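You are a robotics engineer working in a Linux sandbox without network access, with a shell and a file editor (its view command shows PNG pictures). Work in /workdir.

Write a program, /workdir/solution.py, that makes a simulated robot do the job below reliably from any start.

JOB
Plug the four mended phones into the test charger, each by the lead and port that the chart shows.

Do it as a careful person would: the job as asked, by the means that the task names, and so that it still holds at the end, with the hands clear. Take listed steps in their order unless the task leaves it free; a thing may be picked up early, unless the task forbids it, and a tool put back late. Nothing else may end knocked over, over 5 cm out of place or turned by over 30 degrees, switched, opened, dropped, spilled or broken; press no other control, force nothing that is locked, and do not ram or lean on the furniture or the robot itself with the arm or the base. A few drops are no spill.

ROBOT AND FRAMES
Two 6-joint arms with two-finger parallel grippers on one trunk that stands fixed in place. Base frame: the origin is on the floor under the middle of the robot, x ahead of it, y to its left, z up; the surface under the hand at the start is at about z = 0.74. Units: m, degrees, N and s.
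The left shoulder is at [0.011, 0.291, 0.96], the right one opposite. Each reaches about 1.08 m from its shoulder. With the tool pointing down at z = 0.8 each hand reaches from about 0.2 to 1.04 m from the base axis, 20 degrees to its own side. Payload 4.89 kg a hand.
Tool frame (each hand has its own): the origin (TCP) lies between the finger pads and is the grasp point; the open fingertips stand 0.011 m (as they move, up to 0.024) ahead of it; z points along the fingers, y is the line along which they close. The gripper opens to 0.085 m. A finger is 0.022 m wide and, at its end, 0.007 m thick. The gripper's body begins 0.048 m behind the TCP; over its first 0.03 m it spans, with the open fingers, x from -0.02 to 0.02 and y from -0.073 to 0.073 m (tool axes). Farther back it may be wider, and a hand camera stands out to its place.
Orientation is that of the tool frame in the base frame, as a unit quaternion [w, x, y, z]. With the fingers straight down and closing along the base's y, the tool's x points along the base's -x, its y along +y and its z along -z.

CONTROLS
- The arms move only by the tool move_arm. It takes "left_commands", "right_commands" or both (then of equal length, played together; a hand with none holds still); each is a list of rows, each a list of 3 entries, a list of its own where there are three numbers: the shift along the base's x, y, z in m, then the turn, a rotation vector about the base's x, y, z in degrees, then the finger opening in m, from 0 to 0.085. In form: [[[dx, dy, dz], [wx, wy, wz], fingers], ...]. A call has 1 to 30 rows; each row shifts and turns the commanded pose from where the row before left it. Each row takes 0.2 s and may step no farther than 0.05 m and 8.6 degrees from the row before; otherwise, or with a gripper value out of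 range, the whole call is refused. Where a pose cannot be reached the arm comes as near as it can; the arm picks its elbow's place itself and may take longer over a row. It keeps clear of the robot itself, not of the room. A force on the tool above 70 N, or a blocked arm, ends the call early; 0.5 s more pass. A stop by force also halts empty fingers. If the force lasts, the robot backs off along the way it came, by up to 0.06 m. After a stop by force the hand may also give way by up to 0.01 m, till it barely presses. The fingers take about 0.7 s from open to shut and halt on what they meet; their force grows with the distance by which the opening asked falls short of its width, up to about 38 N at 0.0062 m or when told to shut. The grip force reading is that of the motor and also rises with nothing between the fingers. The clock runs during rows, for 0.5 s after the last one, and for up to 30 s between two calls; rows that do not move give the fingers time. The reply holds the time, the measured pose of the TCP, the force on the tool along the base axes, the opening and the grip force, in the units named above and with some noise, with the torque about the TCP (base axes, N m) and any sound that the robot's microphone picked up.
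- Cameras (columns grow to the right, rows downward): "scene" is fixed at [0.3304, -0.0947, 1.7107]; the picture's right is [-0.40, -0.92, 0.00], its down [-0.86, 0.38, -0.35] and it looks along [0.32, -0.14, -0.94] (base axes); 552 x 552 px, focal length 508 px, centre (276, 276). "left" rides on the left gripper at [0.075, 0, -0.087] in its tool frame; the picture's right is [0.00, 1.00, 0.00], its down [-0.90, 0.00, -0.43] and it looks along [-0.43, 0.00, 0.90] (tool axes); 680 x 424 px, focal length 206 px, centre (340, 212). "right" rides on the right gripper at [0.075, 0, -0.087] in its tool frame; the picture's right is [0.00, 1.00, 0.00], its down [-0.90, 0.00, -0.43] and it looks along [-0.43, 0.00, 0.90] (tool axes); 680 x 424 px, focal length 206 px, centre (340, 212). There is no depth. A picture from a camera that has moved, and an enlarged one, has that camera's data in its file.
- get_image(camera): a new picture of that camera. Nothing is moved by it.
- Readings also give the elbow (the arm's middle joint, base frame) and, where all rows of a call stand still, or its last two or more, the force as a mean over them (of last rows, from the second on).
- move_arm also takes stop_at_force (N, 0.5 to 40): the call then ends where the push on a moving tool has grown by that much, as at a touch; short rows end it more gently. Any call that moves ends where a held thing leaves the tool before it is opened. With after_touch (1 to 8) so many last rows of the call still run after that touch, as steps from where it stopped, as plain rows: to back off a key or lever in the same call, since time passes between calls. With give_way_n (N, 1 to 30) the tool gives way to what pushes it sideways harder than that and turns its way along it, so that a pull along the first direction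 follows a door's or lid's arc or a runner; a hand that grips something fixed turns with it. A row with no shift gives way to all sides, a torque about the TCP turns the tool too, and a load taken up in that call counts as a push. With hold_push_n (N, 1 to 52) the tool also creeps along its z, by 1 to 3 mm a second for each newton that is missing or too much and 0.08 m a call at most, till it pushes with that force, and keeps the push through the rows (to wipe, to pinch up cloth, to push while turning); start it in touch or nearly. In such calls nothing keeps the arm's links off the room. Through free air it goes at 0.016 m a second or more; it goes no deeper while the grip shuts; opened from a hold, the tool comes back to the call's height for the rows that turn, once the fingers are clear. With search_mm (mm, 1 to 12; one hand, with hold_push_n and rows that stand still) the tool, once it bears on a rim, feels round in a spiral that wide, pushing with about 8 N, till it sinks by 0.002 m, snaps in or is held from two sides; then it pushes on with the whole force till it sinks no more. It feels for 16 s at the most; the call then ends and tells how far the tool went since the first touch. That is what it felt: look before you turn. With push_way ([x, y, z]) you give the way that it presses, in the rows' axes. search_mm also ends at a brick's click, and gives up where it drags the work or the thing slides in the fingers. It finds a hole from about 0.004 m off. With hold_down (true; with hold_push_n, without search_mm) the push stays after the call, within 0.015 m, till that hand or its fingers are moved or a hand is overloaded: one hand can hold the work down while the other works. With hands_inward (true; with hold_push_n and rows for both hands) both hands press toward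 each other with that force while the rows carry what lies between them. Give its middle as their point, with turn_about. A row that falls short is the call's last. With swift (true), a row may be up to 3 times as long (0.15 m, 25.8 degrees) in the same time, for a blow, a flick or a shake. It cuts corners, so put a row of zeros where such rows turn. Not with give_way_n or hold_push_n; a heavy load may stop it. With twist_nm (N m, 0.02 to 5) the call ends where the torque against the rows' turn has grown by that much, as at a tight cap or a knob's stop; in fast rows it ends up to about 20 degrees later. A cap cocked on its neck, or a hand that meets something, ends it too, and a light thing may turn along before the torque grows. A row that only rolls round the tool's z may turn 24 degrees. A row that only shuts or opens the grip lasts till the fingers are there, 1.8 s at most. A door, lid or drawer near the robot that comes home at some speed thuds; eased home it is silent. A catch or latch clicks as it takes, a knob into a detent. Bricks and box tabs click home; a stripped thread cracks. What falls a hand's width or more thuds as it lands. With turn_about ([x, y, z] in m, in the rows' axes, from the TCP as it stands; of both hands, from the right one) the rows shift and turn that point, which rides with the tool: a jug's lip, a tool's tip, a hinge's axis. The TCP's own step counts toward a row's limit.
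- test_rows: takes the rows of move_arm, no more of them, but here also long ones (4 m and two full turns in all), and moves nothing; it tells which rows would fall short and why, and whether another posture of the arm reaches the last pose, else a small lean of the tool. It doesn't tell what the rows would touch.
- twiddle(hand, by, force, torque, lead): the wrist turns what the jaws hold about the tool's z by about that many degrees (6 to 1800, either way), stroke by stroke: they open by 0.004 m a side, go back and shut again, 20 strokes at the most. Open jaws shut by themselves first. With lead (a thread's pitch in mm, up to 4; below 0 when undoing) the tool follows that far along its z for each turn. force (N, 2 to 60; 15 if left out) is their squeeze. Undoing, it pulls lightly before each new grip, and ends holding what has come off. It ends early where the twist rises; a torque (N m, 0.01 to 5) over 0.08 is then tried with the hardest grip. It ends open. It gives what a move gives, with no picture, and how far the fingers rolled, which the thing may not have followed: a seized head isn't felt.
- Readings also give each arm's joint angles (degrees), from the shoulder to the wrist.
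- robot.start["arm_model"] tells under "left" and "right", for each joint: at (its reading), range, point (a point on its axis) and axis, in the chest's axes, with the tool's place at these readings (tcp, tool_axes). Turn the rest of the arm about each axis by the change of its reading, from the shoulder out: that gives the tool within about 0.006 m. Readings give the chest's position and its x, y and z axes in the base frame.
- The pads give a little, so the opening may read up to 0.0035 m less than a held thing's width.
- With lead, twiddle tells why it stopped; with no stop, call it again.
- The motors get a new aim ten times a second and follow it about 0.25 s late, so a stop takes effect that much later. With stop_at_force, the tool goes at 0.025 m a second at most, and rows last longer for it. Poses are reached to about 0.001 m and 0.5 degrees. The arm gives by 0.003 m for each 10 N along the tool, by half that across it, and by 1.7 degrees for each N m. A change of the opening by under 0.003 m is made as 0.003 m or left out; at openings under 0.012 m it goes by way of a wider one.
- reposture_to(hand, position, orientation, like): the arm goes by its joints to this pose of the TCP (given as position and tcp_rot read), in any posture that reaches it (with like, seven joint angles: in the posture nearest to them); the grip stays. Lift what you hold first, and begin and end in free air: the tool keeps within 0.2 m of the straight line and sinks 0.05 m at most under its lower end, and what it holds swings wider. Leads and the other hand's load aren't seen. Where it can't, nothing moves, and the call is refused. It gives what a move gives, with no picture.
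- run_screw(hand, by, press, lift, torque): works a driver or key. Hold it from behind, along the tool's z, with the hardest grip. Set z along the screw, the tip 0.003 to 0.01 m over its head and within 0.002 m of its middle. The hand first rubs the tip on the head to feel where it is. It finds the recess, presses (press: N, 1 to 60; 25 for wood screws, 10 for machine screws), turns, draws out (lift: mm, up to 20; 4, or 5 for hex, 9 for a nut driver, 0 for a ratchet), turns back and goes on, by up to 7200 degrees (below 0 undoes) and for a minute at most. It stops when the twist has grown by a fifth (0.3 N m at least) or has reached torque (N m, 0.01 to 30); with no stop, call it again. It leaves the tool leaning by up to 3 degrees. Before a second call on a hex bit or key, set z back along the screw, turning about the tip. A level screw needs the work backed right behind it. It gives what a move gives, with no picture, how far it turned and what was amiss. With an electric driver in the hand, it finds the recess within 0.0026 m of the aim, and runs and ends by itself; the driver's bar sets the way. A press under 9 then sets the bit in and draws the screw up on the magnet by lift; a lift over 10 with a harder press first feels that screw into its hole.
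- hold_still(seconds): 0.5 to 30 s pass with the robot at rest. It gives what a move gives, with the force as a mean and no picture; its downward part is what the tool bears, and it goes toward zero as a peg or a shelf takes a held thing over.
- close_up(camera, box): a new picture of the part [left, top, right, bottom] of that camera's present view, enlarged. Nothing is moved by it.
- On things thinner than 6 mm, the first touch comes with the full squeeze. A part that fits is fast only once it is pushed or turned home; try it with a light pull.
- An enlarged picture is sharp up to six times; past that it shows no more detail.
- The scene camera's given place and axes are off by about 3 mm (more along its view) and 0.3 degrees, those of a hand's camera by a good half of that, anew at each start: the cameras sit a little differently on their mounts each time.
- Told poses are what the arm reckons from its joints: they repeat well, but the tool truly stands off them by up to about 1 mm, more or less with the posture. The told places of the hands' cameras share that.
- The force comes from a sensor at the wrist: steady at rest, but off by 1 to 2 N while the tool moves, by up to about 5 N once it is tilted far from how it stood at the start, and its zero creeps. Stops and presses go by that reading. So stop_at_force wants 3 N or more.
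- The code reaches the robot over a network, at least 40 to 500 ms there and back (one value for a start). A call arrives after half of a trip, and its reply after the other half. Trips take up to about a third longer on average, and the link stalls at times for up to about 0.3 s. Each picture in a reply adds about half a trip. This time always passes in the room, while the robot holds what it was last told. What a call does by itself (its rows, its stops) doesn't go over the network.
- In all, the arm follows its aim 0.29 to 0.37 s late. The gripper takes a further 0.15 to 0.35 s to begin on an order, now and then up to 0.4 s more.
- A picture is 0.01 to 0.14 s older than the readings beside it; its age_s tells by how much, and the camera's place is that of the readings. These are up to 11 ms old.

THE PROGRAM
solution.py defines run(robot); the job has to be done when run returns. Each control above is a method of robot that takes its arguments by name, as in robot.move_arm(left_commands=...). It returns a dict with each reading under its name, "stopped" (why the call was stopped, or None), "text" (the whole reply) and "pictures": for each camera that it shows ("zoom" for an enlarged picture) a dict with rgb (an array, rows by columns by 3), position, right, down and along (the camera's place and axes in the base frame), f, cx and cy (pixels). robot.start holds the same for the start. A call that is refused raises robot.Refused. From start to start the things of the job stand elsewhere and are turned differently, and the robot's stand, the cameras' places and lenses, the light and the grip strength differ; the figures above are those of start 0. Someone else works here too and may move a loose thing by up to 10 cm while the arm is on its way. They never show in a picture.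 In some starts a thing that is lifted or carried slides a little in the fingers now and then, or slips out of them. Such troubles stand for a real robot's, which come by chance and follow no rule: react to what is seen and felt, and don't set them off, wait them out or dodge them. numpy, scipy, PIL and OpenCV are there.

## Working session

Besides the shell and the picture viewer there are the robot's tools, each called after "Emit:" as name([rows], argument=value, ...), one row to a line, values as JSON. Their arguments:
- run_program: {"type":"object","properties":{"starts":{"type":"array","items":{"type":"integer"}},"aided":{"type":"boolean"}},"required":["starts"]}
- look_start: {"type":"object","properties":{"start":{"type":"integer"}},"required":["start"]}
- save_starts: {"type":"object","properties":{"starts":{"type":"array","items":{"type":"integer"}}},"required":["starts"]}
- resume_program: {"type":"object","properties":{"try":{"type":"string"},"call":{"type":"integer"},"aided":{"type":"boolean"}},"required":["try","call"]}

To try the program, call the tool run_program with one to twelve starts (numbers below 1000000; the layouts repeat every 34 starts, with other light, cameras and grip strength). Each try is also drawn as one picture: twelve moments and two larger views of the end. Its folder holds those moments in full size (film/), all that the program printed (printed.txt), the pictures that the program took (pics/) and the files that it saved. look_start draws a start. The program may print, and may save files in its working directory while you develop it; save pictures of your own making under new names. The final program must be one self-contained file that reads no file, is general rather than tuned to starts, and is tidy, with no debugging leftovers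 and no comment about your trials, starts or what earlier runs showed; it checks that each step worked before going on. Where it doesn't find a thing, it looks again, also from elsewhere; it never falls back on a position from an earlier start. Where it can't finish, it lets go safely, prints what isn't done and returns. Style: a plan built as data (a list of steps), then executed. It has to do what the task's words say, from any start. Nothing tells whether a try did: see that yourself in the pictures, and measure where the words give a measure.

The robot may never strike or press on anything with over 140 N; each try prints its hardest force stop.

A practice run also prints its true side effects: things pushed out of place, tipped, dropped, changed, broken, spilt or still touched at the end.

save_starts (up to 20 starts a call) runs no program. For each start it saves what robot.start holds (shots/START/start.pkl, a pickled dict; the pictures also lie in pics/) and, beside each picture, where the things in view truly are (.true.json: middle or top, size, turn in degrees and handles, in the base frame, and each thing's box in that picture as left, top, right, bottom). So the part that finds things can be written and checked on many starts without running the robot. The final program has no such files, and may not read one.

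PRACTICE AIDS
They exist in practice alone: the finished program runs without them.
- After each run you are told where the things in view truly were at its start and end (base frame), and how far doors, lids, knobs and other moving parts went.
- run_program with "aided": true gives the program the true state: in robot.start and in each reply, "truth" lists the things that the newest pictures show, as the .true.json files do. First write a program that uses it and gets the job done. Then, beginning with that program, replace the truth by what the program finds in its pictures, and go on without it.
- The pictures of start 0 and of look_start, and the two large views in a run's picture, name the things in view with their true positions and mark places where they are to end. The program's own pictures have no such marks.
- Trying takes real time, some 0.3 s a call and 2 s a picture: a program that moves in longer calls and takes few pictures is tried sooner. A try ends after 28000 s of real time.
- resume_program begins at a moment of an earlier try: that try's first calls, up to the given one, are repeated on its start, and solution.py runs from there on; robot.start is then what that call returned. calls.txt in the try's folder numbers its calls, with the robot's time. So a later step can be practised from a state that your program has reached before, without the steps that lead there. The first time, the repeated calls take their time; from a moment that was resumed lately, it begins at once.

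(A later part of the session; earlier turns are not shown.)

Emit:
run_program(starts=[61,62,29,30,32,33,65,57,34,35,36,37])

```text
start 61: the program ran to its end; ended at 884 s after 382 calls; force stops 0; side effects: none; picture: runs/033_start61/film.png
truly, at the start (base frame, m): yellow lead middle [0.676, -0.17, 0.743]; wide yellow plug middle [0.755, -0.106, 0.744], turned -63.0 degrees; slim yellow plug middle [0.774, -0.147, 0.744], turned -65.0 degrees; blue lead middle [0.649, -0.259, 0.744]; wide blue plug middle [0.736, -0.22, 0.744], turned -86.0 degrees; slim blue plug middle [0.753, -0.257, 0.744], turned -73.0 degrees; orange lead middle [0.601, -0.41, 0.742]; wide orange plug middle [0.68, -0.345, 0.744], turned -65.0 degrees; slim orange plug middle [0.701, -0.391, 0.744], turned -65.0 degrees; red lead middle [0.692, 0.038, 0.742]; wide red plug middle [0.794, 0.02, 0.744], turned -117.0 degrees; slim red plug middle [0.771, -0.025, 0.744], turned -117.0 degrees; bridge contact middle [0.656, 0.121, 0.755], turned -90.0 degrees; minus contact middle [0.656, 0.169, 0.755], turned -90.0 degrees; plus contact middle [0.722, 0.121, 0.755], turned -90.0 degrees; bridge contact middle [0.722, 0.169, 0.755], turned -90.0 degrees
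truly, at the end (base frame, m): yellow lead middle [0.879, -0.128, 0.86]; wide yellow plug middle [0.826, -0.099, 0.788], turned 91.0 degrees; slim yellow plug middle [0.903, -0.124, 0.899], turned 90.0 degrees; blue lead middle [0.875, -0.097, 0.867]; wide blue plug middle [0.826, -0.143, 0.789], turned -90.0 degrees; slim blue plug middle [0.903, -0.042, 0.899], turned -90.0 degrees; orange lead middle [0.898, -0.249, 0.884]; wide orange plug middle [0.826, -0.187, 0.789], turned 89.0 degrees; slim orange plug middle [0.903, -0.288, 0.899], turned 90.0 degrees; red lead middle [0.864, -0.2, 0.848]; wide red plug middle [0.826, -0.231, 0.788], turned 90.0 degrees; slim red plug middle [0.903, -0.206, 0.899], turned 90.0 degrees; black phone middle [0.903, -0.206, 0.816], turned -90.0 degrees; green phone middle [0.903, -0.288, 0.816], turned -90.0 degrees; pink phone middle [0.903, -0.124, 0.816], turned -90.0 degrees; white phone middle [0.903, -0.042, 0.816], turned -90.0 degrees

start 62: the program ran to its end; ended at 1050 s after 416 calls; force stops 0; side effects: none; picture: runs/033_start62/film.png
truly, at the start (base frame, m): yellow lead middle [0.561, -0.186, 0.742]; wide yellow plug middle [0.661, -0.208, 0.744], turned -117.0 degrees; slim yellow plug middle [0.638, -0.252, 0.744], turned -117.0 degrees; blue lead middle [0.541, -0.374, 0.742]; wide blue plug middle [0.629, -0.324, 0.744], turned -75.0 degrees; slim blue plug middle [0.642, -0.372, 0.744], turned -75.0 degrees; orange lead middle [0.614, -0.42, 0.744]; wide orange plug middle [0.717, -0.426, 0.744], turned -111.0 degrees; slim orange plug middle [0.7, -0.473, 0.744], turned -111.0 degrees; red lead middle [0.671, -0.049, 0.742]; wide red plug middle [0.778, -0.049,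 0.744], turned -120.0 degrees; slim red plug middle [0.752, -0.092, 0.744], turned -120.0 degrees; bridge contact middle [0.556, 0.021, 0.755], turned -90.0 degrees; minus contact middle [0.556, 0.069, 0.755], turned -90.0 degrees; plus contact middle [0.622, 0.021, 0.755], turned -90.0 degrees; bridge contact middle [0.622, 0.069, 0.755], turned -90.0 degrees
truly, at the end (base frame, m): yellow lead middle [0.783, -0.174, 0.855]; wide yellow plug middle [0.726, -0.199, 0.788], turned 90.0 degrees; slim yellow plug middle [0.803, -0.224, 0.899], turned 90.0 degrees; blue lead middle [0.764, -0.22, 0.878]; wide blue plug middle [0.726, -0.243, 0.788], turned 90.0 degrees; slim blue plug middle [0.803, -0.142, 0.899], turned 90.0 degrees; orange lead middle [0.776, -0.302, 0.879]; wide orange plug middle [0.726, -0.287, 0.789], turned 89.0 degrees; slim orange plug middle [0.803, -0.388, 0.899], turned 91.0 degrees; red lead middle [0.764, -0.284, 0.863]; wide red plug middle [0.726, -0.331, 0.788], turned 90.0 degrees; slim red plug middle [0.803, -0.306, 0.899], turned 90.0 degrees; black phone middle [0.803, -0.306, 0.816], turned -90.0 degrees; green phone middle [0.803, -0.388, 0.816], turned -90.0 degrees; pink phone middle [0.803, -0.224, 0.816], turned -90.0 degrees; white phone middle [0.803, -0.142, 0.816], turned -90.0 degrees

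start 29: the program ran to its end; ended at 976 s after 388 calls; force stops 0; side effects: none; picture: runs/033_start29/film.png
truly, at the start (base frame, m): yellow lead middle [0.659, -0.211, 0.742]; wide yellow plug middle [0.732, -0.14, 0.744], turned -60.0 degrees; slim yellow plug middle [0.756, -0.183, 0.744], turned -60.0 degrees; blue lead middle [0.636, -0.317, 0.743]; wide blue plug middle [0.728, -0.279, 0.744], turned -82.0 degrees; slim blue plug middle [0.74, -0.328, 0.744], turned -85.0 degrees; orange lead middle [0.608, -0.358, 0.743]; wide orange plug middle [0.704, -0.39, 0.744], turned -122.0 degrees; slim orange plug middle [0.677, -0.432, 0.744], turned -123.0 degrees; red lead middle [0.659, -0.1, 0.742]; wide red plug middle [0.742, -0.041, 0.744], turned -69.0 degrees; slim red plug middle [0.76, -0.087, 0.744], turned -69.0 degrees; bridge contact middle [0.656, 0.071, 0.755], turned -90.0 degrees; minus contact middle [0.656, 0.119, 0.755], turned -90.0 degrees; plus contact middle [0.722, 0.071, 0.755], turned -90.0 degrees; bridge contact middle [0.722, 0.119, 0.755], turned -90.0 degrees
truly, at the end (base frame, m): yellow lead middle [0.876, -0.168, 0.855]; wide yellow plug middle [0.825, -0.148, 0.79], turned 90.0 degrees; slim yellow plug middle [0.903, -0.173, 0.899], turned 90.0 degrees; blue lead middle [0.871, -0.155, 0.849]; wide blue plug middle [0.826, -0.193, 0.789], turned 89.0 degrees; slim blue plug middle [0.903, -0.091, 0.899], turned 91.0 degrees; orange lead middle [0.879, -0.311, 0.852]; wide orange plug middle [0.826, -0.237, 0.788], turned -91.0 degrees; slim orange plug middle [0.903, -0.338, 0.899], turned -90.0 degrees; red lead middle [0.886, -0.247, 0.848]; wide red plug middle [0.826, -0.281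, 0.789], turned 89.0 degrees; slim red plug middle [0.903, -0.256, 0.899], turned 91.0 degrees; black phone middle [0.903, -0.256, 0.816], turned -90.0 degrees; green phone middle [0.903, -0.338, 0.816], turned -90.0 degrees; pink phone middle [0.903, -0.174, 0.816], turned -90.0 degrees; white phone middle [0.903, -0.092, 0.816], turned -90.0 degrees
the right hand was held up on its way

start 30: the program ran to its end; ended at 1109 s after 458 calls; force stops 0; side effects: none; picture: runs/033_start30/film.png
truly, at the start (base frame, m): yellow lead middle [0.589, -0.153, 0.743]; wide yellow plug middle [0.69, -0.141, 0.744], turned -98.0 degrees; slim yellow plug middle [0.683, -0.19, 0.744], turned -98.0 degrees; blue lead middle [0.618, -0.251, 0.742]; wide blue plug middle [0.713, -0.289, 0.744], turned -126.0 degrees; slim blue plug middle [0.683, -0.329, 0.744], turned -126.0 degrees; orange lead middle [0.612, -0.489, 0.742]; wide orange plug middle [0.688, -0.421, 0.744], turned -63.0 degrees; slim orange plug middle [0.71, -0.466, 0.744], turned -63.0 degrees; red lead middle [0.547, -0.112, 0.743]; wide red plug middle [0.631, -0.054, 0.744], turned -70.0 degrees; slim red plug middle [0.646, -0.099, 0.745], turned -70.0 degrees; bridge contact middle [0.606, 0.071, 0.755], turned -90.0 degrees; minus contact middle [0.606, 0.119, 0.755], turned -90.0 degrees; plus contact middle [0.672, 0.071, 0.755], turned -90.0 degrees; bridge contact middle [0.672, 0.119, 0.755], turned -90.0 degrees
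truly, at the end (base frame, m): yellow lead middle [0.831, -0.116, 0.866]; wide yellow plug middle [0.776, -0.149, 0.788], turned 90.0 degrees; slim yellow plug middle [0.853, -0.174, 0.899], turned 88.0 degrees; blue lead middle [0.833, -0.111, 0.847]; wide blue plug middle [0.776, -0.193, 0.788], turned 89.0 degrees; slim blue plug middle [0.853, -0.092, 0.899], turned 90.0 degrees; orange lead middle [0.832, -0.281, 0.854]; wide orange plug middle [0.776, -0.237, 0.789], turned 90.0 degrees; slim orange plug middle [0.853, -0.338, 0.899], turned 92.0 degrees; red lead middle [0.824, -0.292, 0.858]; wide red plug middle [0.776, -0.281, 0.789], turned 90.0 degrees; slim red plug middle [0.853, -0.256, 0.899], turned 89.0 degrees; black phone middle [0.853, -0.256, 0.816], turned -90.0 degrees; green phone middle [0.853, -0.338, 0.816], turned -90.0 degrees; pink phone middle [0.853, -0.174, 0.816], turned -90.0 degrees; white phone middle [0.853, -0.092, 0.816], turned -90.0 degrees
the plug is not to be seen in the fingers

start 32: the program ran to its end; ended at 1175 s after 456 calls; force stops 0; side effects: none; picture: runs/033_start32/film.png
truly, at the start (base frame, m): yellow lead middle [0.624, -0.078, 0.744]; wide yellow plug middle [0.719, -0.094, 0.744], turned -121.0 degrees; slim yellow plug middle [0.695, -0.166, 0.744], turned -130.0 degrees; blue lead middle [0.657, -0.152, 0.742]; wide blue plug middle [0.753, -0.132, 0.744], turned -100.0 degrees; slim blue plug middle [0.758, -0.189, 0.744], turned -95.0 degrees; orange lead middle [0.689, -0.358, 0.742]; wide orange plug middle [0.787, -0.331, 0.744], turned -89.0 degrees; slim orange plug middle [0.788, -0.381, 0.744], turned -89.0 degrees; red lead middle [0.595, -0.018,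 0.743]; wide red plug middle [0.692, 0.017, 0.744], turned -85.0 degrees; slim red plug middle [0.694, -0.032, 0.745], turned -84.0 degrees; bridge contact middle [0.656, 0.121, 0.755], turned -90.0 degrees; minus contact middle [0.656, 0.169, 0.755], turned -90.0 degrees; plus contact middle [0.722, 0.121, 0.755], turned -90.0 degrees; bridge contact middle [0.722, 0.169, 0.755], turned -90.0 degrees
truly, at the end (base frame, m): yellow lead middle [0.886, -0.074, 0.853]; wide yellow plug middle [0.826, -0.099, 0.789], turned 90.0 degrees; slim yellow plug middle [0.903, -0.124, 0.899], turned 90.0 degrees; blue lead middle [0.882, -0.063, 0.847]; wide blue plug middle [0.826, -0.143, 0.789], turned 90.0 degrees; slim blue plug middle [0.903, -0.042, 0.899], turned -91.0 degrees; orange lead middle [0.871, -0.245, 0.854]; wide orange plug middle [0.826, -0.187, 0.788], turned 89.0 degrees; slim orange plug middle [0.903, -0.288, 0.899], turned 90.0 degrees; red lead middle [0.874, -0.228, 0.864]; wide red plug middle [0.826, -0.231, 0.789], turned -90.0 degrees; slim red plug middle [0.905, -0.206, 0.899], turned -90.0 degrees; black phone middle [0.904, -0.206, 0.816], turned -90.0 degrees; green phone middle [0.903, -0.288, 0.816], turned -90.0 degrees; pink phone middle [0.903, -0.124, 0.816], turned -90.0 degrees; white phone middle [0.903, -0.042, 0.816], turned -90.0 degrees

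start 33: the program ran to its end; ended at 927 s after 421 calls; force stops 0; side effects: none; picture: runs/033_start33/film.png
truly, at the start (base frame, m): yellow lead middle [0.617, -0.143, 0.743]; wide yellow plug middle [0.704, -0.079, 0.744], turned -68.0 degrees; slim yellow plug middle [0.711, -0.132, 0.744], turned -65.0 degrees; blue lead middle [0.638, -0.227, 0.744]; wide blue plug middle [0.735, -0.203, 0.744], turned -87.0 degrees; slim blue plug middle [0.737, -0.252, 0.744], turned -94.0 degrees; orange lead middle [0.699, -0.38, 0.742]; wide orange plug middle [0.8, -0.367, 0.744], turned -97.0 degrees; slim orange plug middle [0.794, -0.417, 0.744], turned -97.0 degrees; red lead middle [0.705, 0.027, 0.742]; wide red plug middle [0.806, 0.037, 0.744], turned -99.0 degrees; slim red plug middle [0.799, -0.013, 0.744], turned -99.0 degrees; bridge contact middle [0.656, 0.121, 0.755], turned -90.0 degrees; minus contact middle [0.656, 0.169, 0.755], turned -90.0 degrees; plus contact middle [0.722, 0.121, 0.755], turned -90.0 degrees; bridge contact middle [0.722, 0.169, 0.755], turned -90.0 degrees
truly, at the end (base frame, m): yellow lead middle [0.88, -0.143, 0.853]; wide yellow plug middle [0.826, -0.099, 0.789], turned 89.0 degrees; slim yellow plug middle [0.903, -0.124, 0.899], turned -93.0 degrees; blue lead middle [0.875, -0.102, 0.871]; wide blue plug middle [0.826, -0.143, 0.788], turned -90.0 degrees; slim blue plug middle [0.903, -0.042, 0.899], turned -90.0 degrees; orange lead middle [0.889, -0.192, 0.874]; wide orange plug middle [0.826, -0.187, 0.789], turned 91.0 degrees; slim orange plug middle [0.903, -0.288, 0.899], turned 91.0 degrees; red lead middle [0.883, -0.193, 0.848]; wide red plug middle [0.826, -0.231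, 0.789], turned 90.0 degrees; slim red plug middle [0.901, -0.206, 0.899], turned 90.0 degrees; black phone middle [0.902, -0.206, 0.816], turned -90.0 degrees; green phone middle [0.903, -0.288, 0.816], turned -90.0 degrees; pink phone middle [0.903, -0.124, 0.816], turned -90.0 degrees; white phone middle [0.903, -0.042, 0.816], turned -90.0 degrees
the plug sits askew in the fingers

start 65: the program ran to its end; ended at 1133 s after 439 calls; force stops 0; side effects: none; picture: runs/033_start65/film.png
truly, at the start (base frame, m): yellow lead middle [0.638, -0.065, 0.742]; wide yellow plug middle [0.739, -0.069, 0.744], turned -105.0 degrees; slim yellow plug middle [0.725, -0.117, 0.744], turned -107.0 degrees; blue lead middle [0.604, -0.21, 0.742]; wide blue plug middle [0.706, -0.212, 0.744], turned -105.0 degrees; slim blue plug middle [0.693, -0.26, 0.744], turned -105.0 degrees; orange lead middle [0.731, -0.419, 0.742]; wide orange plug middle [0.817, -0.365, 0.744], turned -72.0 degrees; slim orange plug middle [0.832, -0.413, 0.744], turned -72.0 degrees; red lead middle [0.588, -0.001, 0.743]; wide red plug middle [0.689, 0.033, 0.744], turned -80.0 degrees; slim red plug middle [0.677, 0.01, 0.744], turned -68.0 degrees; minus contact middle [0.656, 0.169, 0.755], turned -90.0 degrees; bridge contact middle [0.656, 0.121, 0.755], turned -90.0 degrees; bridge contact middle [0.722, 0.169, 0.755], turned -90.0 degrees; plus contact middle [0.722, 0.121, 0.755], turned -90.0 degrees
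truly, at the end (base frame, m): yellow lead middle [0.881, -0.071, 0.86]; wide yellow plug middle [0.826, -0.099, 0.788], turned 90.0 degrees; slim yellow plug middle [0.903, -0.123, 0.899], turned 90.0 degrees; blue lead middle [0.883, -0.062, 0.846]; wide blue plug middle [0.826, -0.143, 0.788], turned 90.0 degrees; slim blue plug middle [0.903, -0.042, 0.899], turned 90.0 degrees; orange lead middle [0.885, -0.244, 0.858]; wide orange plug middle [0.826, -0.187, 0.788], turned 89.0 degrees; slim orange plug middle [0.904, -0.288, 0.899], turned 90.0 degrees; red lead middle [0.883, -0.178, 0.853]; wide red plug middle [0.826, -0.231, 0.788], turned 90.0 degrees; slim red plug middle [0.903, -0.205, 0.899], turned 90.0 degrees; black phone middle [0.903, -0.206, 0.816], turned -90.0 degrees; green phone middle [0.903, -0.288, 0.816], turned -90.0 degrees; pink phone middle [0.903, -0.124, 0.816], turned -90.0 degrees; white phone middle [0.903, -0.042, 0.816], turned -90.0 degrees

start 57: the program ran to its end; ended at 1149 s after 482 calls; force stops 0; side effects: none; picture: runs/033_start57/film.png
truly, at the start (base frame, m): yellow lead middle [0.61, -0.077, 0.742]; wide yellow plug middle [0.712, -0.075, 0.744], turned -103.0 degrees; slim yellow plug middle [0.701, -0.124, 0.744], turned -103.0 degrees; blue lead middle [0.651, -0.202, 0.742]; wide blue plug middle [0.75, -0.176, 0.744], turned -90.0 degrees; slim blue plug middle [0.75, -0.226, 0.744], turned -90.0 degrees; orange lead middle [0.549, -0.317, 0.74]; wide orange plug middle [0.648, -0.296, 0.744], turned -93.0 degrees; slim orange plug middle [0.645, -0.346, 0.744], turned -93.0 degrees; red lead middle [0.671, -0.001, 0.742]; wide red plug middle [0.762, 0.045, 0.744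], turned -78.0 degrees; slim red plug middle [0.773, -0.004, 0.744], turned -78.0 degrees; bridge contact middle [0.656, 0.121, 0.755], turned -90.0 degrees; minus contact middle [0.656, 0.169, 0.755], turned -90.0 degrees; plus contact middle [0.722, 0.121, 0.755], turned -90.0 degrees; bridge contact middle [0.722, 0.169, 0.755], turned -90.0 degrees
truly, at the end (base frame, m): yellow lead middle [0.883, -0.071, 0.855]; wide yellow plug middle [0.826, -0.099, 0.789], turned 90.0 degrees; slim yellow plug middle [0.903, -0.124, 0.899], turned 88.0 degrees; blue lead middle [0.871, -0.085, 0.858]; wide blue plug middle [0.826, -0.143, 0.789], turned 90.0 degrees; slim blue plug middle [0.903, -0.042, 0.899], turned 90.0 degrees; orange lead middle [0.872, -0.207, 0.86]; wide orange plug middle [0.826, -0.187, 0.789], turned 91.0 degrees; slim orange plug middle [0.903, -0.288, 0.899], turned 90.0 degrees; red lead middle [0.871, -0.2, 0.849]; wide red plug middle [0.826, -0.23, 0.788], turned 90.0 degrees; slim red plug middle [0.903, -0.206, 0.899], turned 89.0 degrees; black phone middle [0.903, -0.206, 0.816], turned -90.0 degrees; green phone middle [0.903, -0.288, 0.816], turned -90.0 degrees; pink phone middle [0.903, -0.124, 0.816], turned -90.0 degrees; white phone middle [0.903, -0.042, 0.816], turned -90.0 degrees

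start 34: the program ran to its end; ended at 971 s after 449 calls; force stops 0; side effects: none; picture: runs/033_start34/film.png
truly, at the start (base frame, m): yellow lead middle [0.534, -0.126, 0.743]; wide yellow plug middle [0.627, -0.091, 0.744], turned -80.0 degrees; slim yellow plug middle [0.636, -0.139, 0.744], turned -86.0 degrees; blue lead middle [0.534, -0.196, 0.742]; wide blue plug middle [0.636, -0.194, 0.744], turned -104.0 degrees; slim blue plug middle [0.624, -0.243, 0.744], turned -104.0 degrees; orange lead middle [0.483, -0.274, 0.742]; wide orange plug middle [0.584, -0.284, 0.744], turned -110.0 degrees; slim orange plug middle [0.566, -0.331, 0.744], turned -110.0 degrees; red lead middle [0.644, 0.032, 0.742]; wide red plug middle [0.741, 0.064, 0.744], turned -86.0 degrees; slim red plug middle [0.744, 0.014, 0.744], turned -86.0 degrees; bridge contact middle [0.556, 0.121, 0.755], turned -90.0 degrees; minus contact middle [0.556, 0.169, 0.755], turned -90.0 degrees; plus contact middle [0.622, 0.121, 0.755], turned -90.0 degrees; bridge contact middle [0.622, 0.169, 0.755], turned -90.0 degrees
truly, at the end (base frame, m): yellow lead middle [0.784, -0.07, 0.854]; wide yellow plug middle [0.726, -0.099, 0.789], turned 91.0 degrees; slim yellow plug middle [0.803, -0.124, 0.899], turned 90.0 degrees; blue lead middle [0.775, -0.082, 0.853]; wide blue plug middle [0.726, -0.143, 0.788], turned 89.0 degrees; slim blue plug middle [0.803, -0.042, 0.899], turned 90.0 degrees; orange lead middle [0.778, -0.207, 0.858]; wide orange plug middle [0.726, -0.187, 0.789], turned 90.0 degrees; slim orange plug middle [0.803, -0.288, 0.899], turned 91.0 degrees; red lead middle [0.778, -0.189, 0.852]; wide red plug middle [0.726, -0.231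, 0.788], turned 90.0 degrees; slim red plug middle [0.803, -0.206, 0.899], turned 90.0 degrees; black phone middle [0.803, -0.206, 0.816], turned -90.0 degrees; green phone middle [0.803, -0.288, 0.816], turned -90.0 degrees; pink phone middle [0.803, -0.124, 0.816], turned -90.0 degrees; white phone middle [0.803, -0.042, 0.816], turned -90.0 degrees

start 35: the program ran to its end; ended at 893 s after 390 calls; force stops 0; side effects: none; picture: runs/033_start35/film.png
truly, at the start (base frame, m): yellow lead middle [0.618, -0.088, 0.744]; wide yellow plug middle [0.718, -0.072, 0.745], turned -94.0 degrees; slim yellow plug middle [0.713, -0.122, 0.744], turned -96.0 degrees; blue lead middle [0.659, -0.188, 0.742]; wide blue plug middle [0.76, -0.174, 0.744], turned -96.0 degrees; slim blue plug middle [0.754, -0.224, 0.744], turned -96.0 degrees; orange lead middle [0.679, -0.391, 0.742]; wide orange plug middle [0.771, -0.347, 0.744], turned -79.0 degrees; slim orange plug middle [0.78, -0.397, 0.744], turned -79.0 degrees; red lead middle [0.653, -0.041, 0.742]; wide red plug middle [0.738, 0.016, 0.744], turned -70.0 degrees; slim red plug middle [0.755, -0.031, 0.744], turned -71.0 degrees; bridge contact middle [0.656, 0.121, 0.755], turned -90.0 degrees; minus contact middle [0.656, 0.169, 0.755], turned -90.0 degrees; plus contact middle [0.722, 0.121, 0.755], turned -90.0 degrees; bridge contact middle [0.722, 0.169, 0.755], turned -90.0 degrees
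truly, at the end (base frame, m): yellow lead middle [0.884, -0.07, 0.855]; wide yellow plug middle [0.826, -0.099, 0.788], turned 90.0 degrees; slim yellow plug middle [0.903, -0.124, 0.899], turned 90.0 degrees; blue lead middle [0.875, -0.081, 0.853]; wide blue plug middle [0.826, -0.143, 0.788], turned 90.0 degrees; slim blue plug middle [0.903, -0.042, 0.899], turned 90.0 degrees; orange lead middle [0.907, -0.241, 0.851]; wide orange plug middle [0.826, -0.187, 0.789], turned 91.0 degrees; slim orange plug middle [0.903, -0.287, 0.899], turned 90.0 degrees; red lead middle [0.87, -0.212, 0.848]; wide red plug middle [0.826, -0.231, 0.788], turned 90.0 degrees; slim red plug middle [0.903, -0.206, 0.899], turned 90.0 degrees; black phone middle [0.903, -0.206, 0.816], turned -90.0 degrees; green phone middle [0.903, -0.288, 0.816], turned -90.0 degrees; pink phone middle [0.903, -0.124, 0.816], turned -90.0 degrees; white phone middle [0.903, -0.042, 0.816], turned -90.0 degrees

start 36: the program ran to its end; ended at 1061 s after 413 calls; force stops 0; side effects: none; picture: runs/033_start36/film.png
truly, at the start (base frame, m): yellow lead middle [0.643, -0.157, 0.742]; wide yellow plug middle [0.742, -0.134, 0.744], turned -91.0 degrees; slim yellow plug middle [0.741, -0.184, 0.744], turned -91.0 degrees; blue lead middle [0.627, -0.251, 0.742]; wide blue plug middle [0.728, -0.235, 0.744], turned -95.0 degrees; slim blue plug middle [0.723, -0.284, 0.744], turned -95.0 degrees; orange lead middle [0.667, -0.474, 0.742]; wide orange plug middle [0.746, -0.41, 0.744], turned -65.0 degrees; slim orange plug middle [0.767, -0.455, 0.744], turned -65.0 degrees; red lead middle [0.636, -0.032, 0.742]; wide red plug middle [0.733, -0.001, 0.744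], turned -87.0 degrees; slim red plug middle [0.736, -0.051, 0.744], turned -87.0 degrees; bridge contact middle [0.656, 0.071, 0.755], turned -90.0 degrees; minus contact middle [0.656, 0.119, 0.755], turned -90.0 degrees; plus contact middle [0.722, 0.071, 0.755], turned -90.0 degrees; bridge contact middle [0.722, 0.119, 0.755], turned -90.0 degrees
truly, at the end (base frame, m): yellow lead middle [0.884, -0.123, 0.854]; wide yellow plug middle [0.826, -0.149, 0.789], turned 90.0 degrees; slim yellow plug middle [0.903, -0.174, 0.899], turned 90.0 degrees; blue lead middle [0.876, -0.13, 0.854]; wide blue plug middle [0.826, -0.193, 0.789], turned 90.0 degrees; slim blue plug middle [0.903, -0.092, 0.899], turned 90.0 degrees; orange lead middle [0.906, -0.29, 0.851]; wide orange plug middle [0.826, -0.237, 0.789], turned 90.0 degrees; slim orange plug middle [0.903, -0.337, 0.899], turned 90.0 degrees; red lead middle [0.874, -0.263, 0.851]; wide red plug middle [0.826, -0.281, 0.788], turned 90.0 degrees; slim red plug middle [0.903, -0.256, 0.899], turned 91.0 degrees; black phone middle [0.903, -0.256, 0.816], turned -90.0 degrees; green phone middle [0.903, -0.338, 0.816], turned -90.0 degrees; pink phone middle [0.903, -0.174, 0.816], turned -90.0 degrees; white phone middle [0.903, -0.092, 0.816], turned -90.0 degrees

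start 37: the program ran to its end; ended at 831 s after 369 calls; force stops 0; side effects: none; picture: runs/033_start37/film.png
truly, at the start (base frame, m): yellow lead middle [0.52, -0.226, 0.742]; wide yellow plug middle [0.592, -0.154, 0.744], turned -60.0 degrees; slim yellow plug middle [0.617, -0.198, 0.744], turned -60.0 degrees; blue lead middle [0.55, -0.325, 0.743]; wide blue plug middle [0.637, -0.268, 0.744], turned -76.0 degrees; slim blue plug middle [0.65, -0.317, 0.744], turned -76.0 degrees; orange lead middle [0.467, -0.384, 0.741]; wide orange plug middle [0.559, -0.342, 0.744], turned -80.0 degrees; slim orange plug middle [0.568, -0.391, 0.744], turned -80.0 degrees; red lead middle [0.47, -0.059, 0.742]; wide red plug middle [0.568, -0.033, 0.744], turned -90.0 degrees; slim red plug middle [0.568, -0.083, 0.744], turned -90.0 degrees; bridge contact middle [0.556, 0.071, 0.755], turned -90.0 degrees; plus contact middle [0.622, 0.071, 0.755], turned -90.0 degrees; minus contact middle [0.556, 0.119, 0.755], turned -90.0 degrees; bridge contact middle [0.622, 0.119, 0.755], turned -90.0 degrees
truly, at the end (base frame, m): yellow lead middle [0.785, -0.141, 0.851]; wide yellow plug middle [0.726, -0.149, 0.788], turned 89.0 degrees; slim yellow plug middle [0.803, -0.174, 0.899], turned 91.0 degrees; blue lead middle [0.775, -0.139, 0.849]; wide blue plug middle [0.726, -0.193, 0.789], turned 90.0 degrees; slim blue plug middle [0.803, -0.092, 0.899], turned 90.0 degrees; orange lead middle [0.798, -0.299, 0.884]; wide orange plug middle [0.726, -0.237, 0.789], turned 90.0 degrees; slim orange plug middle [0.803, -0.338, 0.899], turned 91.0 degrees; red lead middle [0.765, -0.251, 0.85]; wide red plug middle [0.726, -0.281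, 0.789], turned 90.0 degrees; slim red plug middle [0.803, -0.255, 0.899], turned 90.0 degrees; black phone middle [0.803, -0.256, 0.816], turned -90.0 degrees; green phone middle [0.803, -0.338, 0.816], turned -90.0 degrees; pink phone middle [0.803, -0.174, 0.816], turned -90.0 degrees; white phone middle [0.803, -0.092, 0.816], turned -90.0 degrees
```

```bash
cd /workdir; cp -r src tmp/src_033; cp solution.py tmp/solution_033.py; grep -v -E "kept|spot|covered|sight" runs/033_start29/log.txt | cut -c1-150 | sed -n 1,90p; for s in 61 62 29 30 32 33 65 57 34 35 36 37; do echo "=== $s $(grep -c STEP runs/033_start$s/log.txt) steps, $(grep -c push runs/033_start$s/log.txt) pushes"; grep -E "TROUBLE|lay_out|hang_again|arm |short|early" runs/033_start$s/log.txt | cut -c1-150; done
```

```text
charger [ 0.8277 -0.2155  0.776 ]
fixture (array([ 0.8259, -0.2149,  0.7774]), np.float64(-0.019365720897702915), array([[ 0.9031, -0.0918,  0.8873],
       [ 0.903 , -0.1739,  0.8873],
       [ 0.903 , -0.2559,  0.8873],
       [ 0.903 , -0.338 ,  0.8873]]), array([ 0.3853, -1.7955, -0.9152, -0.0669, -0.0136, -0.1052]))
chart [(1, 'yellow', 'pink'), (2, 'blue', 'white'), (3, 'orange', 'green'), (4, 'red', 'black')]
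STEP the yellow lead into port 1 0 (78.4, 6, 49)
  grasp (np.float64(1.2), 0.029)
  hover 0.09 wide p[ 0.7313 -0.1405  0.7451] head 30 pitch -0 roll -0
  closed 0.0168 [ 0.1  0.7 -1. ]
  lane -0.04 0.035
  tilt [-0.  -0.8 -0. ]
  inspect [0.04 0.11] [ 0.  -0.5 -0.3] [-0. -0. -0.] wide p[ 0.8261 -0.1493  0.8244] head 5 pitch -90 roll 4
  push 20 [-1.8 -1.5 -0.1] None 0.0168
  push 20 [-0.9 -1.8 -0.5] None 0.0168
  push 20 [-0.8 -1.5 -0.3] None 0.0168
  push 20 [-0.5 -2.4 -1.8] None 0.0168
  push 20 [-1.4 -3.6  0.8] None 0.0168
  tilt [-0.1 -0.8  0. ]
  inspect [0.04 0.1 ] [-0.1 -0.   0.3] [-0.1 -0.   0. ] wide p[ 0.8264 -0.1493  0.8231] head -156 pitch -90 roll 28
  push 20 [ 9.7  0.4 -0.2] snap 0.0168
  review the yellow lead into port 1 0.13 [-1.3  0.9 -1.8]
review []
STEP the yellow lead into the pink phone 0 (235.9, 14, 109)
  grasp (np.float64(0.1), 0.025)
  hover 0.08 slim p[ 0.7255 -0.209   0.7494] head -164 pitch -23 roll 2
  closed 0.0129 [0.3 0.4 0.4]
  tilt [-0.1 -0.2 -0. ]
  inspect [0.11 0.43] [-1.3 -0.6  0.8] [-0.1 -0.  -0. ] slim p[ 0.9037 -0.1745  0.9321] head -48 pitch -90 roll -36
  push 20 [6.4 0.2 0.3] snap 0.0129
review []
STEP the red lead into port 4 0 (321.9, 18, 147)
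  grasp (np.float64(1.1), 0.029)
  hover 0.07 wide p[ 0.7413 -0.0412  0.7453] head 21 pitch -0 roll -2
  closed 0.0173 [ 0.1 -0.2 -0.8]
  lane 0.06 0.035
  tilt [ 0.1  0.  -0. ]
  inspect [0.06 0.11] [-0.1 -0.7  0.1] [ 0.  0. -0.] wide p[ 0.8264 -0.2813  0.8251] head 100 pitch -90 roll 82
  push 20 [ 9.9  0.  -0.3] snap 0.0173
  review the yellow lead into port 1 0.09 [-1.4  0.8 -1.3]
review []
STEP the red lead into the black phone 0 (464.5, 29, 192)
  grasp (np.float64(8.6), 0.025)
  hover 0.07 slim p[ 0.7068 -0.2636  0.7484] head 173 pitch -18 roll 2
  closed 0.0136 [0.  0.3 0.2]
  tilt [0.1 0.8 0. ]
  inspect [0.09 0.18] [-0.7 -0.3  0.6] [0.2 0.  0. ] slim p[ 0.9039 -0.2562  0.9311] head 88 pitch -89 roll 83
  push 20 [ 2.6 -0.4  0.4] None 0.0131
  push 34 [16.6  0.2 -0.3] snap 0.0129
  short [ 0.8332 -0.2548  0.9201] [ 0.8362 -0.2555  0.909 ] [  3.1  42.8  99.7 198.6  92.7   1.3]
  TROUBLE the right hand was held up on its way
review []
STEP the blue lead into port 2 0 (549.4, 33, 229)
  grasp (np.float64(0.8), 0.029)
  hover 0.05 wide p[ 0.7275 -0.2792  0.7454] head 8 pitch -0 roll 1
  closed 0.0168 [-0.8  0.5 -1.2]
  lane 0.0 0.035
  tilt [-0.1 -0.7 -0. ]
  inspect [0.04 0.1 ] [-0.2 -0.6  0.1] [-0.1 -0.   0. ] wide p[ 0.8266 -0.1935  0.8248] head 136 pitch -90 roll -57
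  push 20 [ 9.8 -0.  -0.6] snap 0.0173
  review the yellow lead into port 1 0.09 [-1.4  0.9 -1.5]
review []
STEP the blue lead into the white phone 0 (669.6, 40, 268)
  grasp (np.float64(0.4), 0.025)
  hover 0.07 slim p[ 0.7135 -0.2201  0.7487] head -168 pitch -18 roll 4
  closed 0.0136 [ 0.9 -0.5  1.2]
  tilt [ 0.4 -0.6  0. ]
  inspect [0.13 0.29] [-0.9 -0.4  0.8] [ 0.4 -0.   0. ] slim p[ 0.9046 -0.0924  0.9317] head 56 pitch -90 roll 41
  push 20 [ 2.8  0.1 -0.1] None 0.0131
  push 34 [ 8.1  0.2 -0.2] snap 0.0131
review []
STEP the orange lead into port 3 0 (764.9, 44, 307)
  grasp (np.float64(1.2), 0.029)
  hover 0.1 wide p[ 0.6417 -0.3051  0.7452] head -145 pitch 0 roll 0
  closed 0.0173 [ 0.4 -0.8 -1.2]
  lane 0.0 0.035
  tilt [-0.1  0.4 -0. ]
  inspect [0.06 0.1 ] [-0.7 -0.6  0.3] [-0.1  0.   0. ] wide p[ 0.8265 -0.2367  0.825 ] head -112 pitch -90 roll 87
  push 20 [ 9.8  0.4 -0.2] snap 0.0168
  review the yellow lead into port 1 0.09 [-1.5  1.2 -1.2]
review []
STEP the orange lead into the green phone 0 (891.7, 55, 352)
  grasp (np.float64(0.0), 0.025)
  hover 0.09 slim p[ 0.7057 -0.2289  0.7475] head 173 pitch -13 roll -0
  closed 0.0129 [ 0.7 -0.3  0.3]
  tilt [-0.2  1.3 -0. ]
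  inspect [0.06 0.38] [-0.9 -0.7  0. ] [-0.2  0.  -0. ] slim p[ 0.9038 -0.3381  0.932 ] head -46 pitch -90 roll -38
  push 20 [ 7.2 -0.1 -0.6] snap 0.0129
  review the yellow lead into port 1 0.09 [-1.3  1.4 -1. ]
review []
=== 61 8 steps, 9 pushes
=== 62 10 steps, 9 pushes
  lay_out 0.0 0.0
  lay_out 0.0 0.0
=== 29 8 steps, 15 pushes
  short [ 0.8332 -0.2548  0.9201] [ 0.8362 -0.2555  0.909 ] [  3.1  42.8  99.7 198.6  92.7   1.3]
  TROUBLE the right hand was held up on its way
=== 30 10 steps, 10 pushes
  TROUBLE the plug is not to be seen in the fingers
  lay_out 0.0 0.4
=== 32 11 steps, 9 pushes
  lay_out 0.0 0.0
  lay_out 0.0 0.0
  lay_out 0.0 0.1
=== 33 9 steps, 10 pushes
  TROUBLE the plug sits askew in the fingers
=== 65 10 steps, 8 pushes
  lay_out 0.042 4.2
  lay_out 0.0 0.1
=== 57 12 steps, 8 pushes
  lay_out 0.0 0.0
  lay_out 0.0 0.0
  lay_out 0.0 0.0
  lay_out 0.0 0.0
=== 34 11 steps, 8 pushes
  lay_out 0.0 0.0
  lay_out 0.0 0.0
  lay_out 0.0 0.0
=== 35 9 steps, 8 pushes
  lay_out 0.0 0.0
=== 36 10 steps, 8 pushes
  lay_out 0.0 0.1
  lay_out 0.0 0.0
=== 37 8 steps, 8 pushes
```

```bash
cd /workdir && r=runs/033_start29; ls $r | grep -E "^(s|w)" | tr '\n' ' '; python3 - <<'E'
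import cv2,numpy as np,glob
r='runs/033_start29'
ins=sorted(glob.glob(r+'/s*_inspect.png'))[:2]; rev=sorted(glob.glob(r+'/s*_review.png'))
a=np.hstack([cv2.imread(f) for f in ins]); b=np.hstack([cv2.imread(f) for f in (rev[0],rev[-1])])
w=cv2.imread(sorted(glob.glob(r+'/w*'))[0]); w=cv2.resize(w,(1200,int(1200*w.shape[0]/w.shape[1])))
cv2.imwrite('tmp/g.png',np.vstack([a,b,w]))
E
```

```text
s002_survey.png s003_hover.png s005_inspect.png s007_inspect.png s009_review.png s011_survey.png s012_hover.png s014_inspect.png s018_survey.png s019_hover.png s021_inspect.png s023_review.png s025_survey.png s026_hover.png s028_inspect.png s030_survey.png s031_hover.png s033_inspect.png s035_review.png s037_survey.png s038_hover.png s040_inspect.png s044_survey.png s045_hover.png s047_inspect.png s049_review.png s051_survey.png s052_hover.png s054_inspect.png s056_review.png solution.py w008_left.jpg w015_left.jpg w022_left.jpg w034_left.jpg w041_left.jpg w048_left.jpg w055_left.jpg 
```

View /workdir/tmp/g.png

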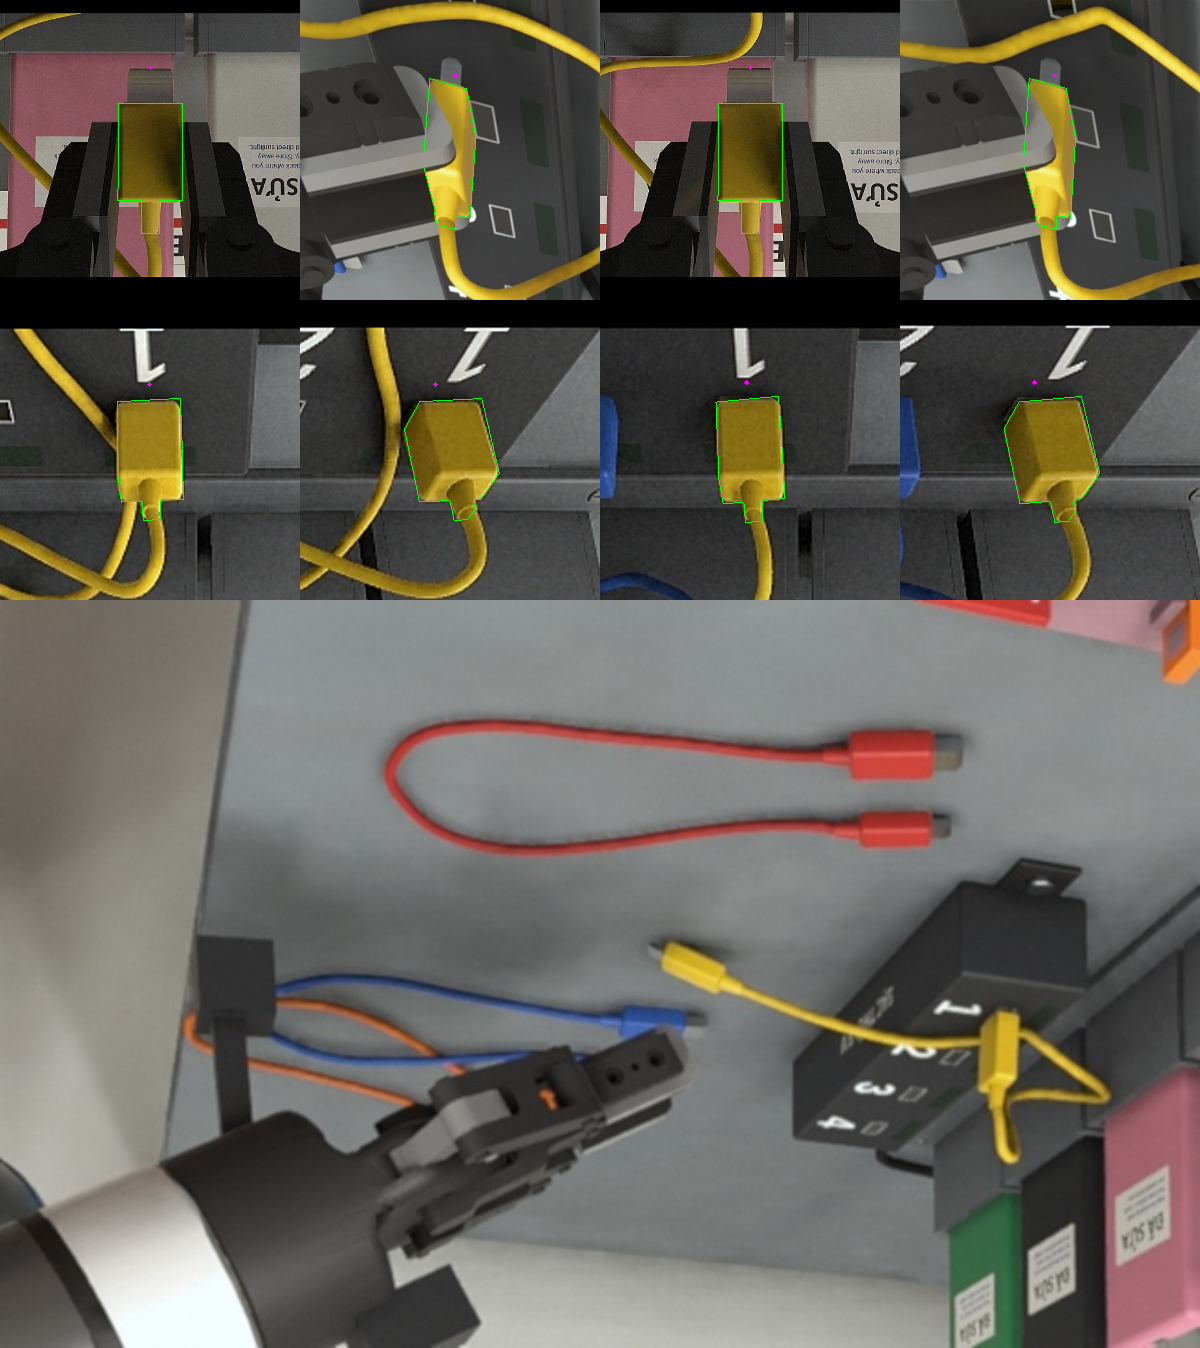

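```bash
cd /workdir && grep -H "  review the" runs/03[0-3]_*/log.txt | sed 's/runs.//; s/.log.txt: *review the//' | cut -c1-110 | awk '{k=$1" "$2" "$6; if(k!=p) printf "\n%s: ", k; p=k; for(i=7;i<=NF;i++) printf "%s ", $i; printf "| "}' | sort -s -k1,3 | cut -c1-200 | head -90
```

```text
030_start13 yellow pink: phone 0.14 [-2.2 0.8 -1.4] | 
030_start14 orange green: phone 0.16 [-1.2 1.2 -1.3] | 
030_start14 yellow pink: phone 0.09 [-1.3 0.4 -1.3] | 
030_start20 blue white: phone 0.1 [-1.4 -1. -1.5] | phone 0.11 [-1.3 -0.9 -1.3] | phone 0.1 [-1.8 -0.6 -1.7] | phone 0.11 [-1.3 -0.6 -1. ] | phone 0.1 [-1.7 -1.1 -2.2] | 
030_start21 blue 2: 0.19 [1.4 0.4 0.3] | 
030_start21 red black: phone 0.14 [-0.3 0.4 -2.8] | 
030_start42 red black: phone 0.24 [-0.3 0.6 -2.1] | 
031_start23 yellow pink: phone 0.07 [-1.4 0.1 -0.5] | phone 0.07 [-1.3 0.2 -0.9] | phone 0.07 [-1.3 0. -0.8] | phone 0.08 [-1.2 -0.2 -0.4] | phone 0.08 [-1.3 0. -0.7] | phone 0.07 [-1.2 0.2 -0.6] | ph
033_start29 yellow 1: 0.13 [-1.3 0.9 -1.8] | 0.09 [-1.4 0.8 -1.3] | 0.09 [-1.4 0.9 -1.5] | 0.09 [-1.5 1.2 -1.2] | 0.09 [-1.3 1.4 -1. ] | 
033_start33 red black: phone 0.16 [ 0.3 0.3 -2.1] | phone 0.17 [ 0.2 0.6 -2.3] | phone 0.18 [ 0.2 0.4 -2.2] | phone 0.17 [ 0.2 0.3 -2.1] | phone 0.17 [ 0.2 0.6 -2.5] | 
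033_start35 yellow pink: phone 0.08 [-1.3 0. -0.9] | 
```

```bash
cd /workdir && grep -B14 -A3 -E "TROUBLE" runs/033_start30/log.txt runs/033_start33/log.txt | cut -c15-170; python3 - <<'E'
import cv2,numpy as np,glob,re
fs=[]
for r in ('runs/033_start30','runs/033_start33','runs/031_start23'):
    t=open(r+'/log.txt').read()
    n=int(re.findall(r'kept (\d+) inspect',t[:t.index('TROUBLE')])[-1]); fs.append(f'{r}/s{n+1:03d}_inspect.png')
cv2.imwrite('tmp/g.png',np.vstack([cv2.resize(cv2.imread(f),None,fx=1.3,fy=1.3) for f in fs]))
E
```

```text
30/log.txt-  push 20 [ 9.6  0.1 -0.6] snap 0.0168
30/log.txt-review []
30/log.txt-  covered yellow 1
30/log.txt-  covered orange 0
30/log.txt-  covered red 1
30/log.txt-STEP the orange lead into the green phone 0 (404.9, 26, 173)
30/log.txt-  kept 20 survey
30/log.txt-  spot 0.1 1.0 slim p[ 0.6597 -0.2653  0.747 ] head -171 pitch -17 roll 1
30/log.txt-  grasp (np.float64(0.0), 0.025)
30/log.txt-  hover 0.06 slim p[ 0.6598 -0.2652  0.747 ] head -171 pitch -17 roll 1
30/log.txt-  closed 0.0128 [ 0.5  0.5 -0.2]
30/log.txt-  kept 23 inspect
30/log.txt-  tilt [0.5 6.4 0. ]
30/log.txt-  inspect [0.55 1.  ] [ 4.8 -0.2 -1.8] [0.6 0.  0. ] slim p[ 0.8514 -0.3393  0.9247] head 77 pitch -89 roll 72
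30/log.txt:  TROUBLE the plug is not to be seen in the fingers
30/log.txt-review ['the orange lead into the green phone']
30/log.txt-review ['the orange lead into the green phone']
30/log.txt-  covered yellow 1

33/log.txt-STEP the orange lead into the green phone 0 (171.2, 13, 89)
33/log.txt-  kept 7 survey
33/log.txt-  spot 0.08 1.0 slim p[ 0.7057 -0.2627  0.7468] head -134 pitch -8 roll 1
33/log.txt-  grasp (np.float64(3.4), 0.025)
33/log.txt-  hover 0.1 slim p[ 0.7058 -0.2629  0.7467] head -134 pitch -8 roll -2
33/log.txt-  closed 0.0129 [-1.5 -0.4 -0.7]
33/log.txt-  kept 10 inspect
33/log.txt-  tilt [-0.  -2.1  0. ]
33/log.txt-  inspect [0.06 0.34] [0.7 0.  0.1] [-0.1 -0.1 -0. ] slim p[ 0.9036 -0.2879  0.9289] head -24 pitch -90 roll -20
33/log.txt-  push 20 [ 2.9 -0.2 -0.3] None 0.0129
33/log.txt-  push 34 [22.7 -0.1 -4.8] None 0.0129
33/log.txt-  kept 12 inspect
33/log.txt-  tilt [ 0.8 -0.2  0. ]
33/log.txt-  inspect [0.27 0.88] [-12.2   1.8  -3.9] [ 0.8 -0.   0. ] slim p[ 0.9009 -0.2863  0.9428] head 52 pitch -89 roll 49
33/log.txt:  TROUBLE the plug sits askew in the fingers
33/log.txt-review ['the orange lead into the green phone']
33/log.txt-review ['the orange lead into the green phone']
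33/log.txt-  covered yellow 1
```

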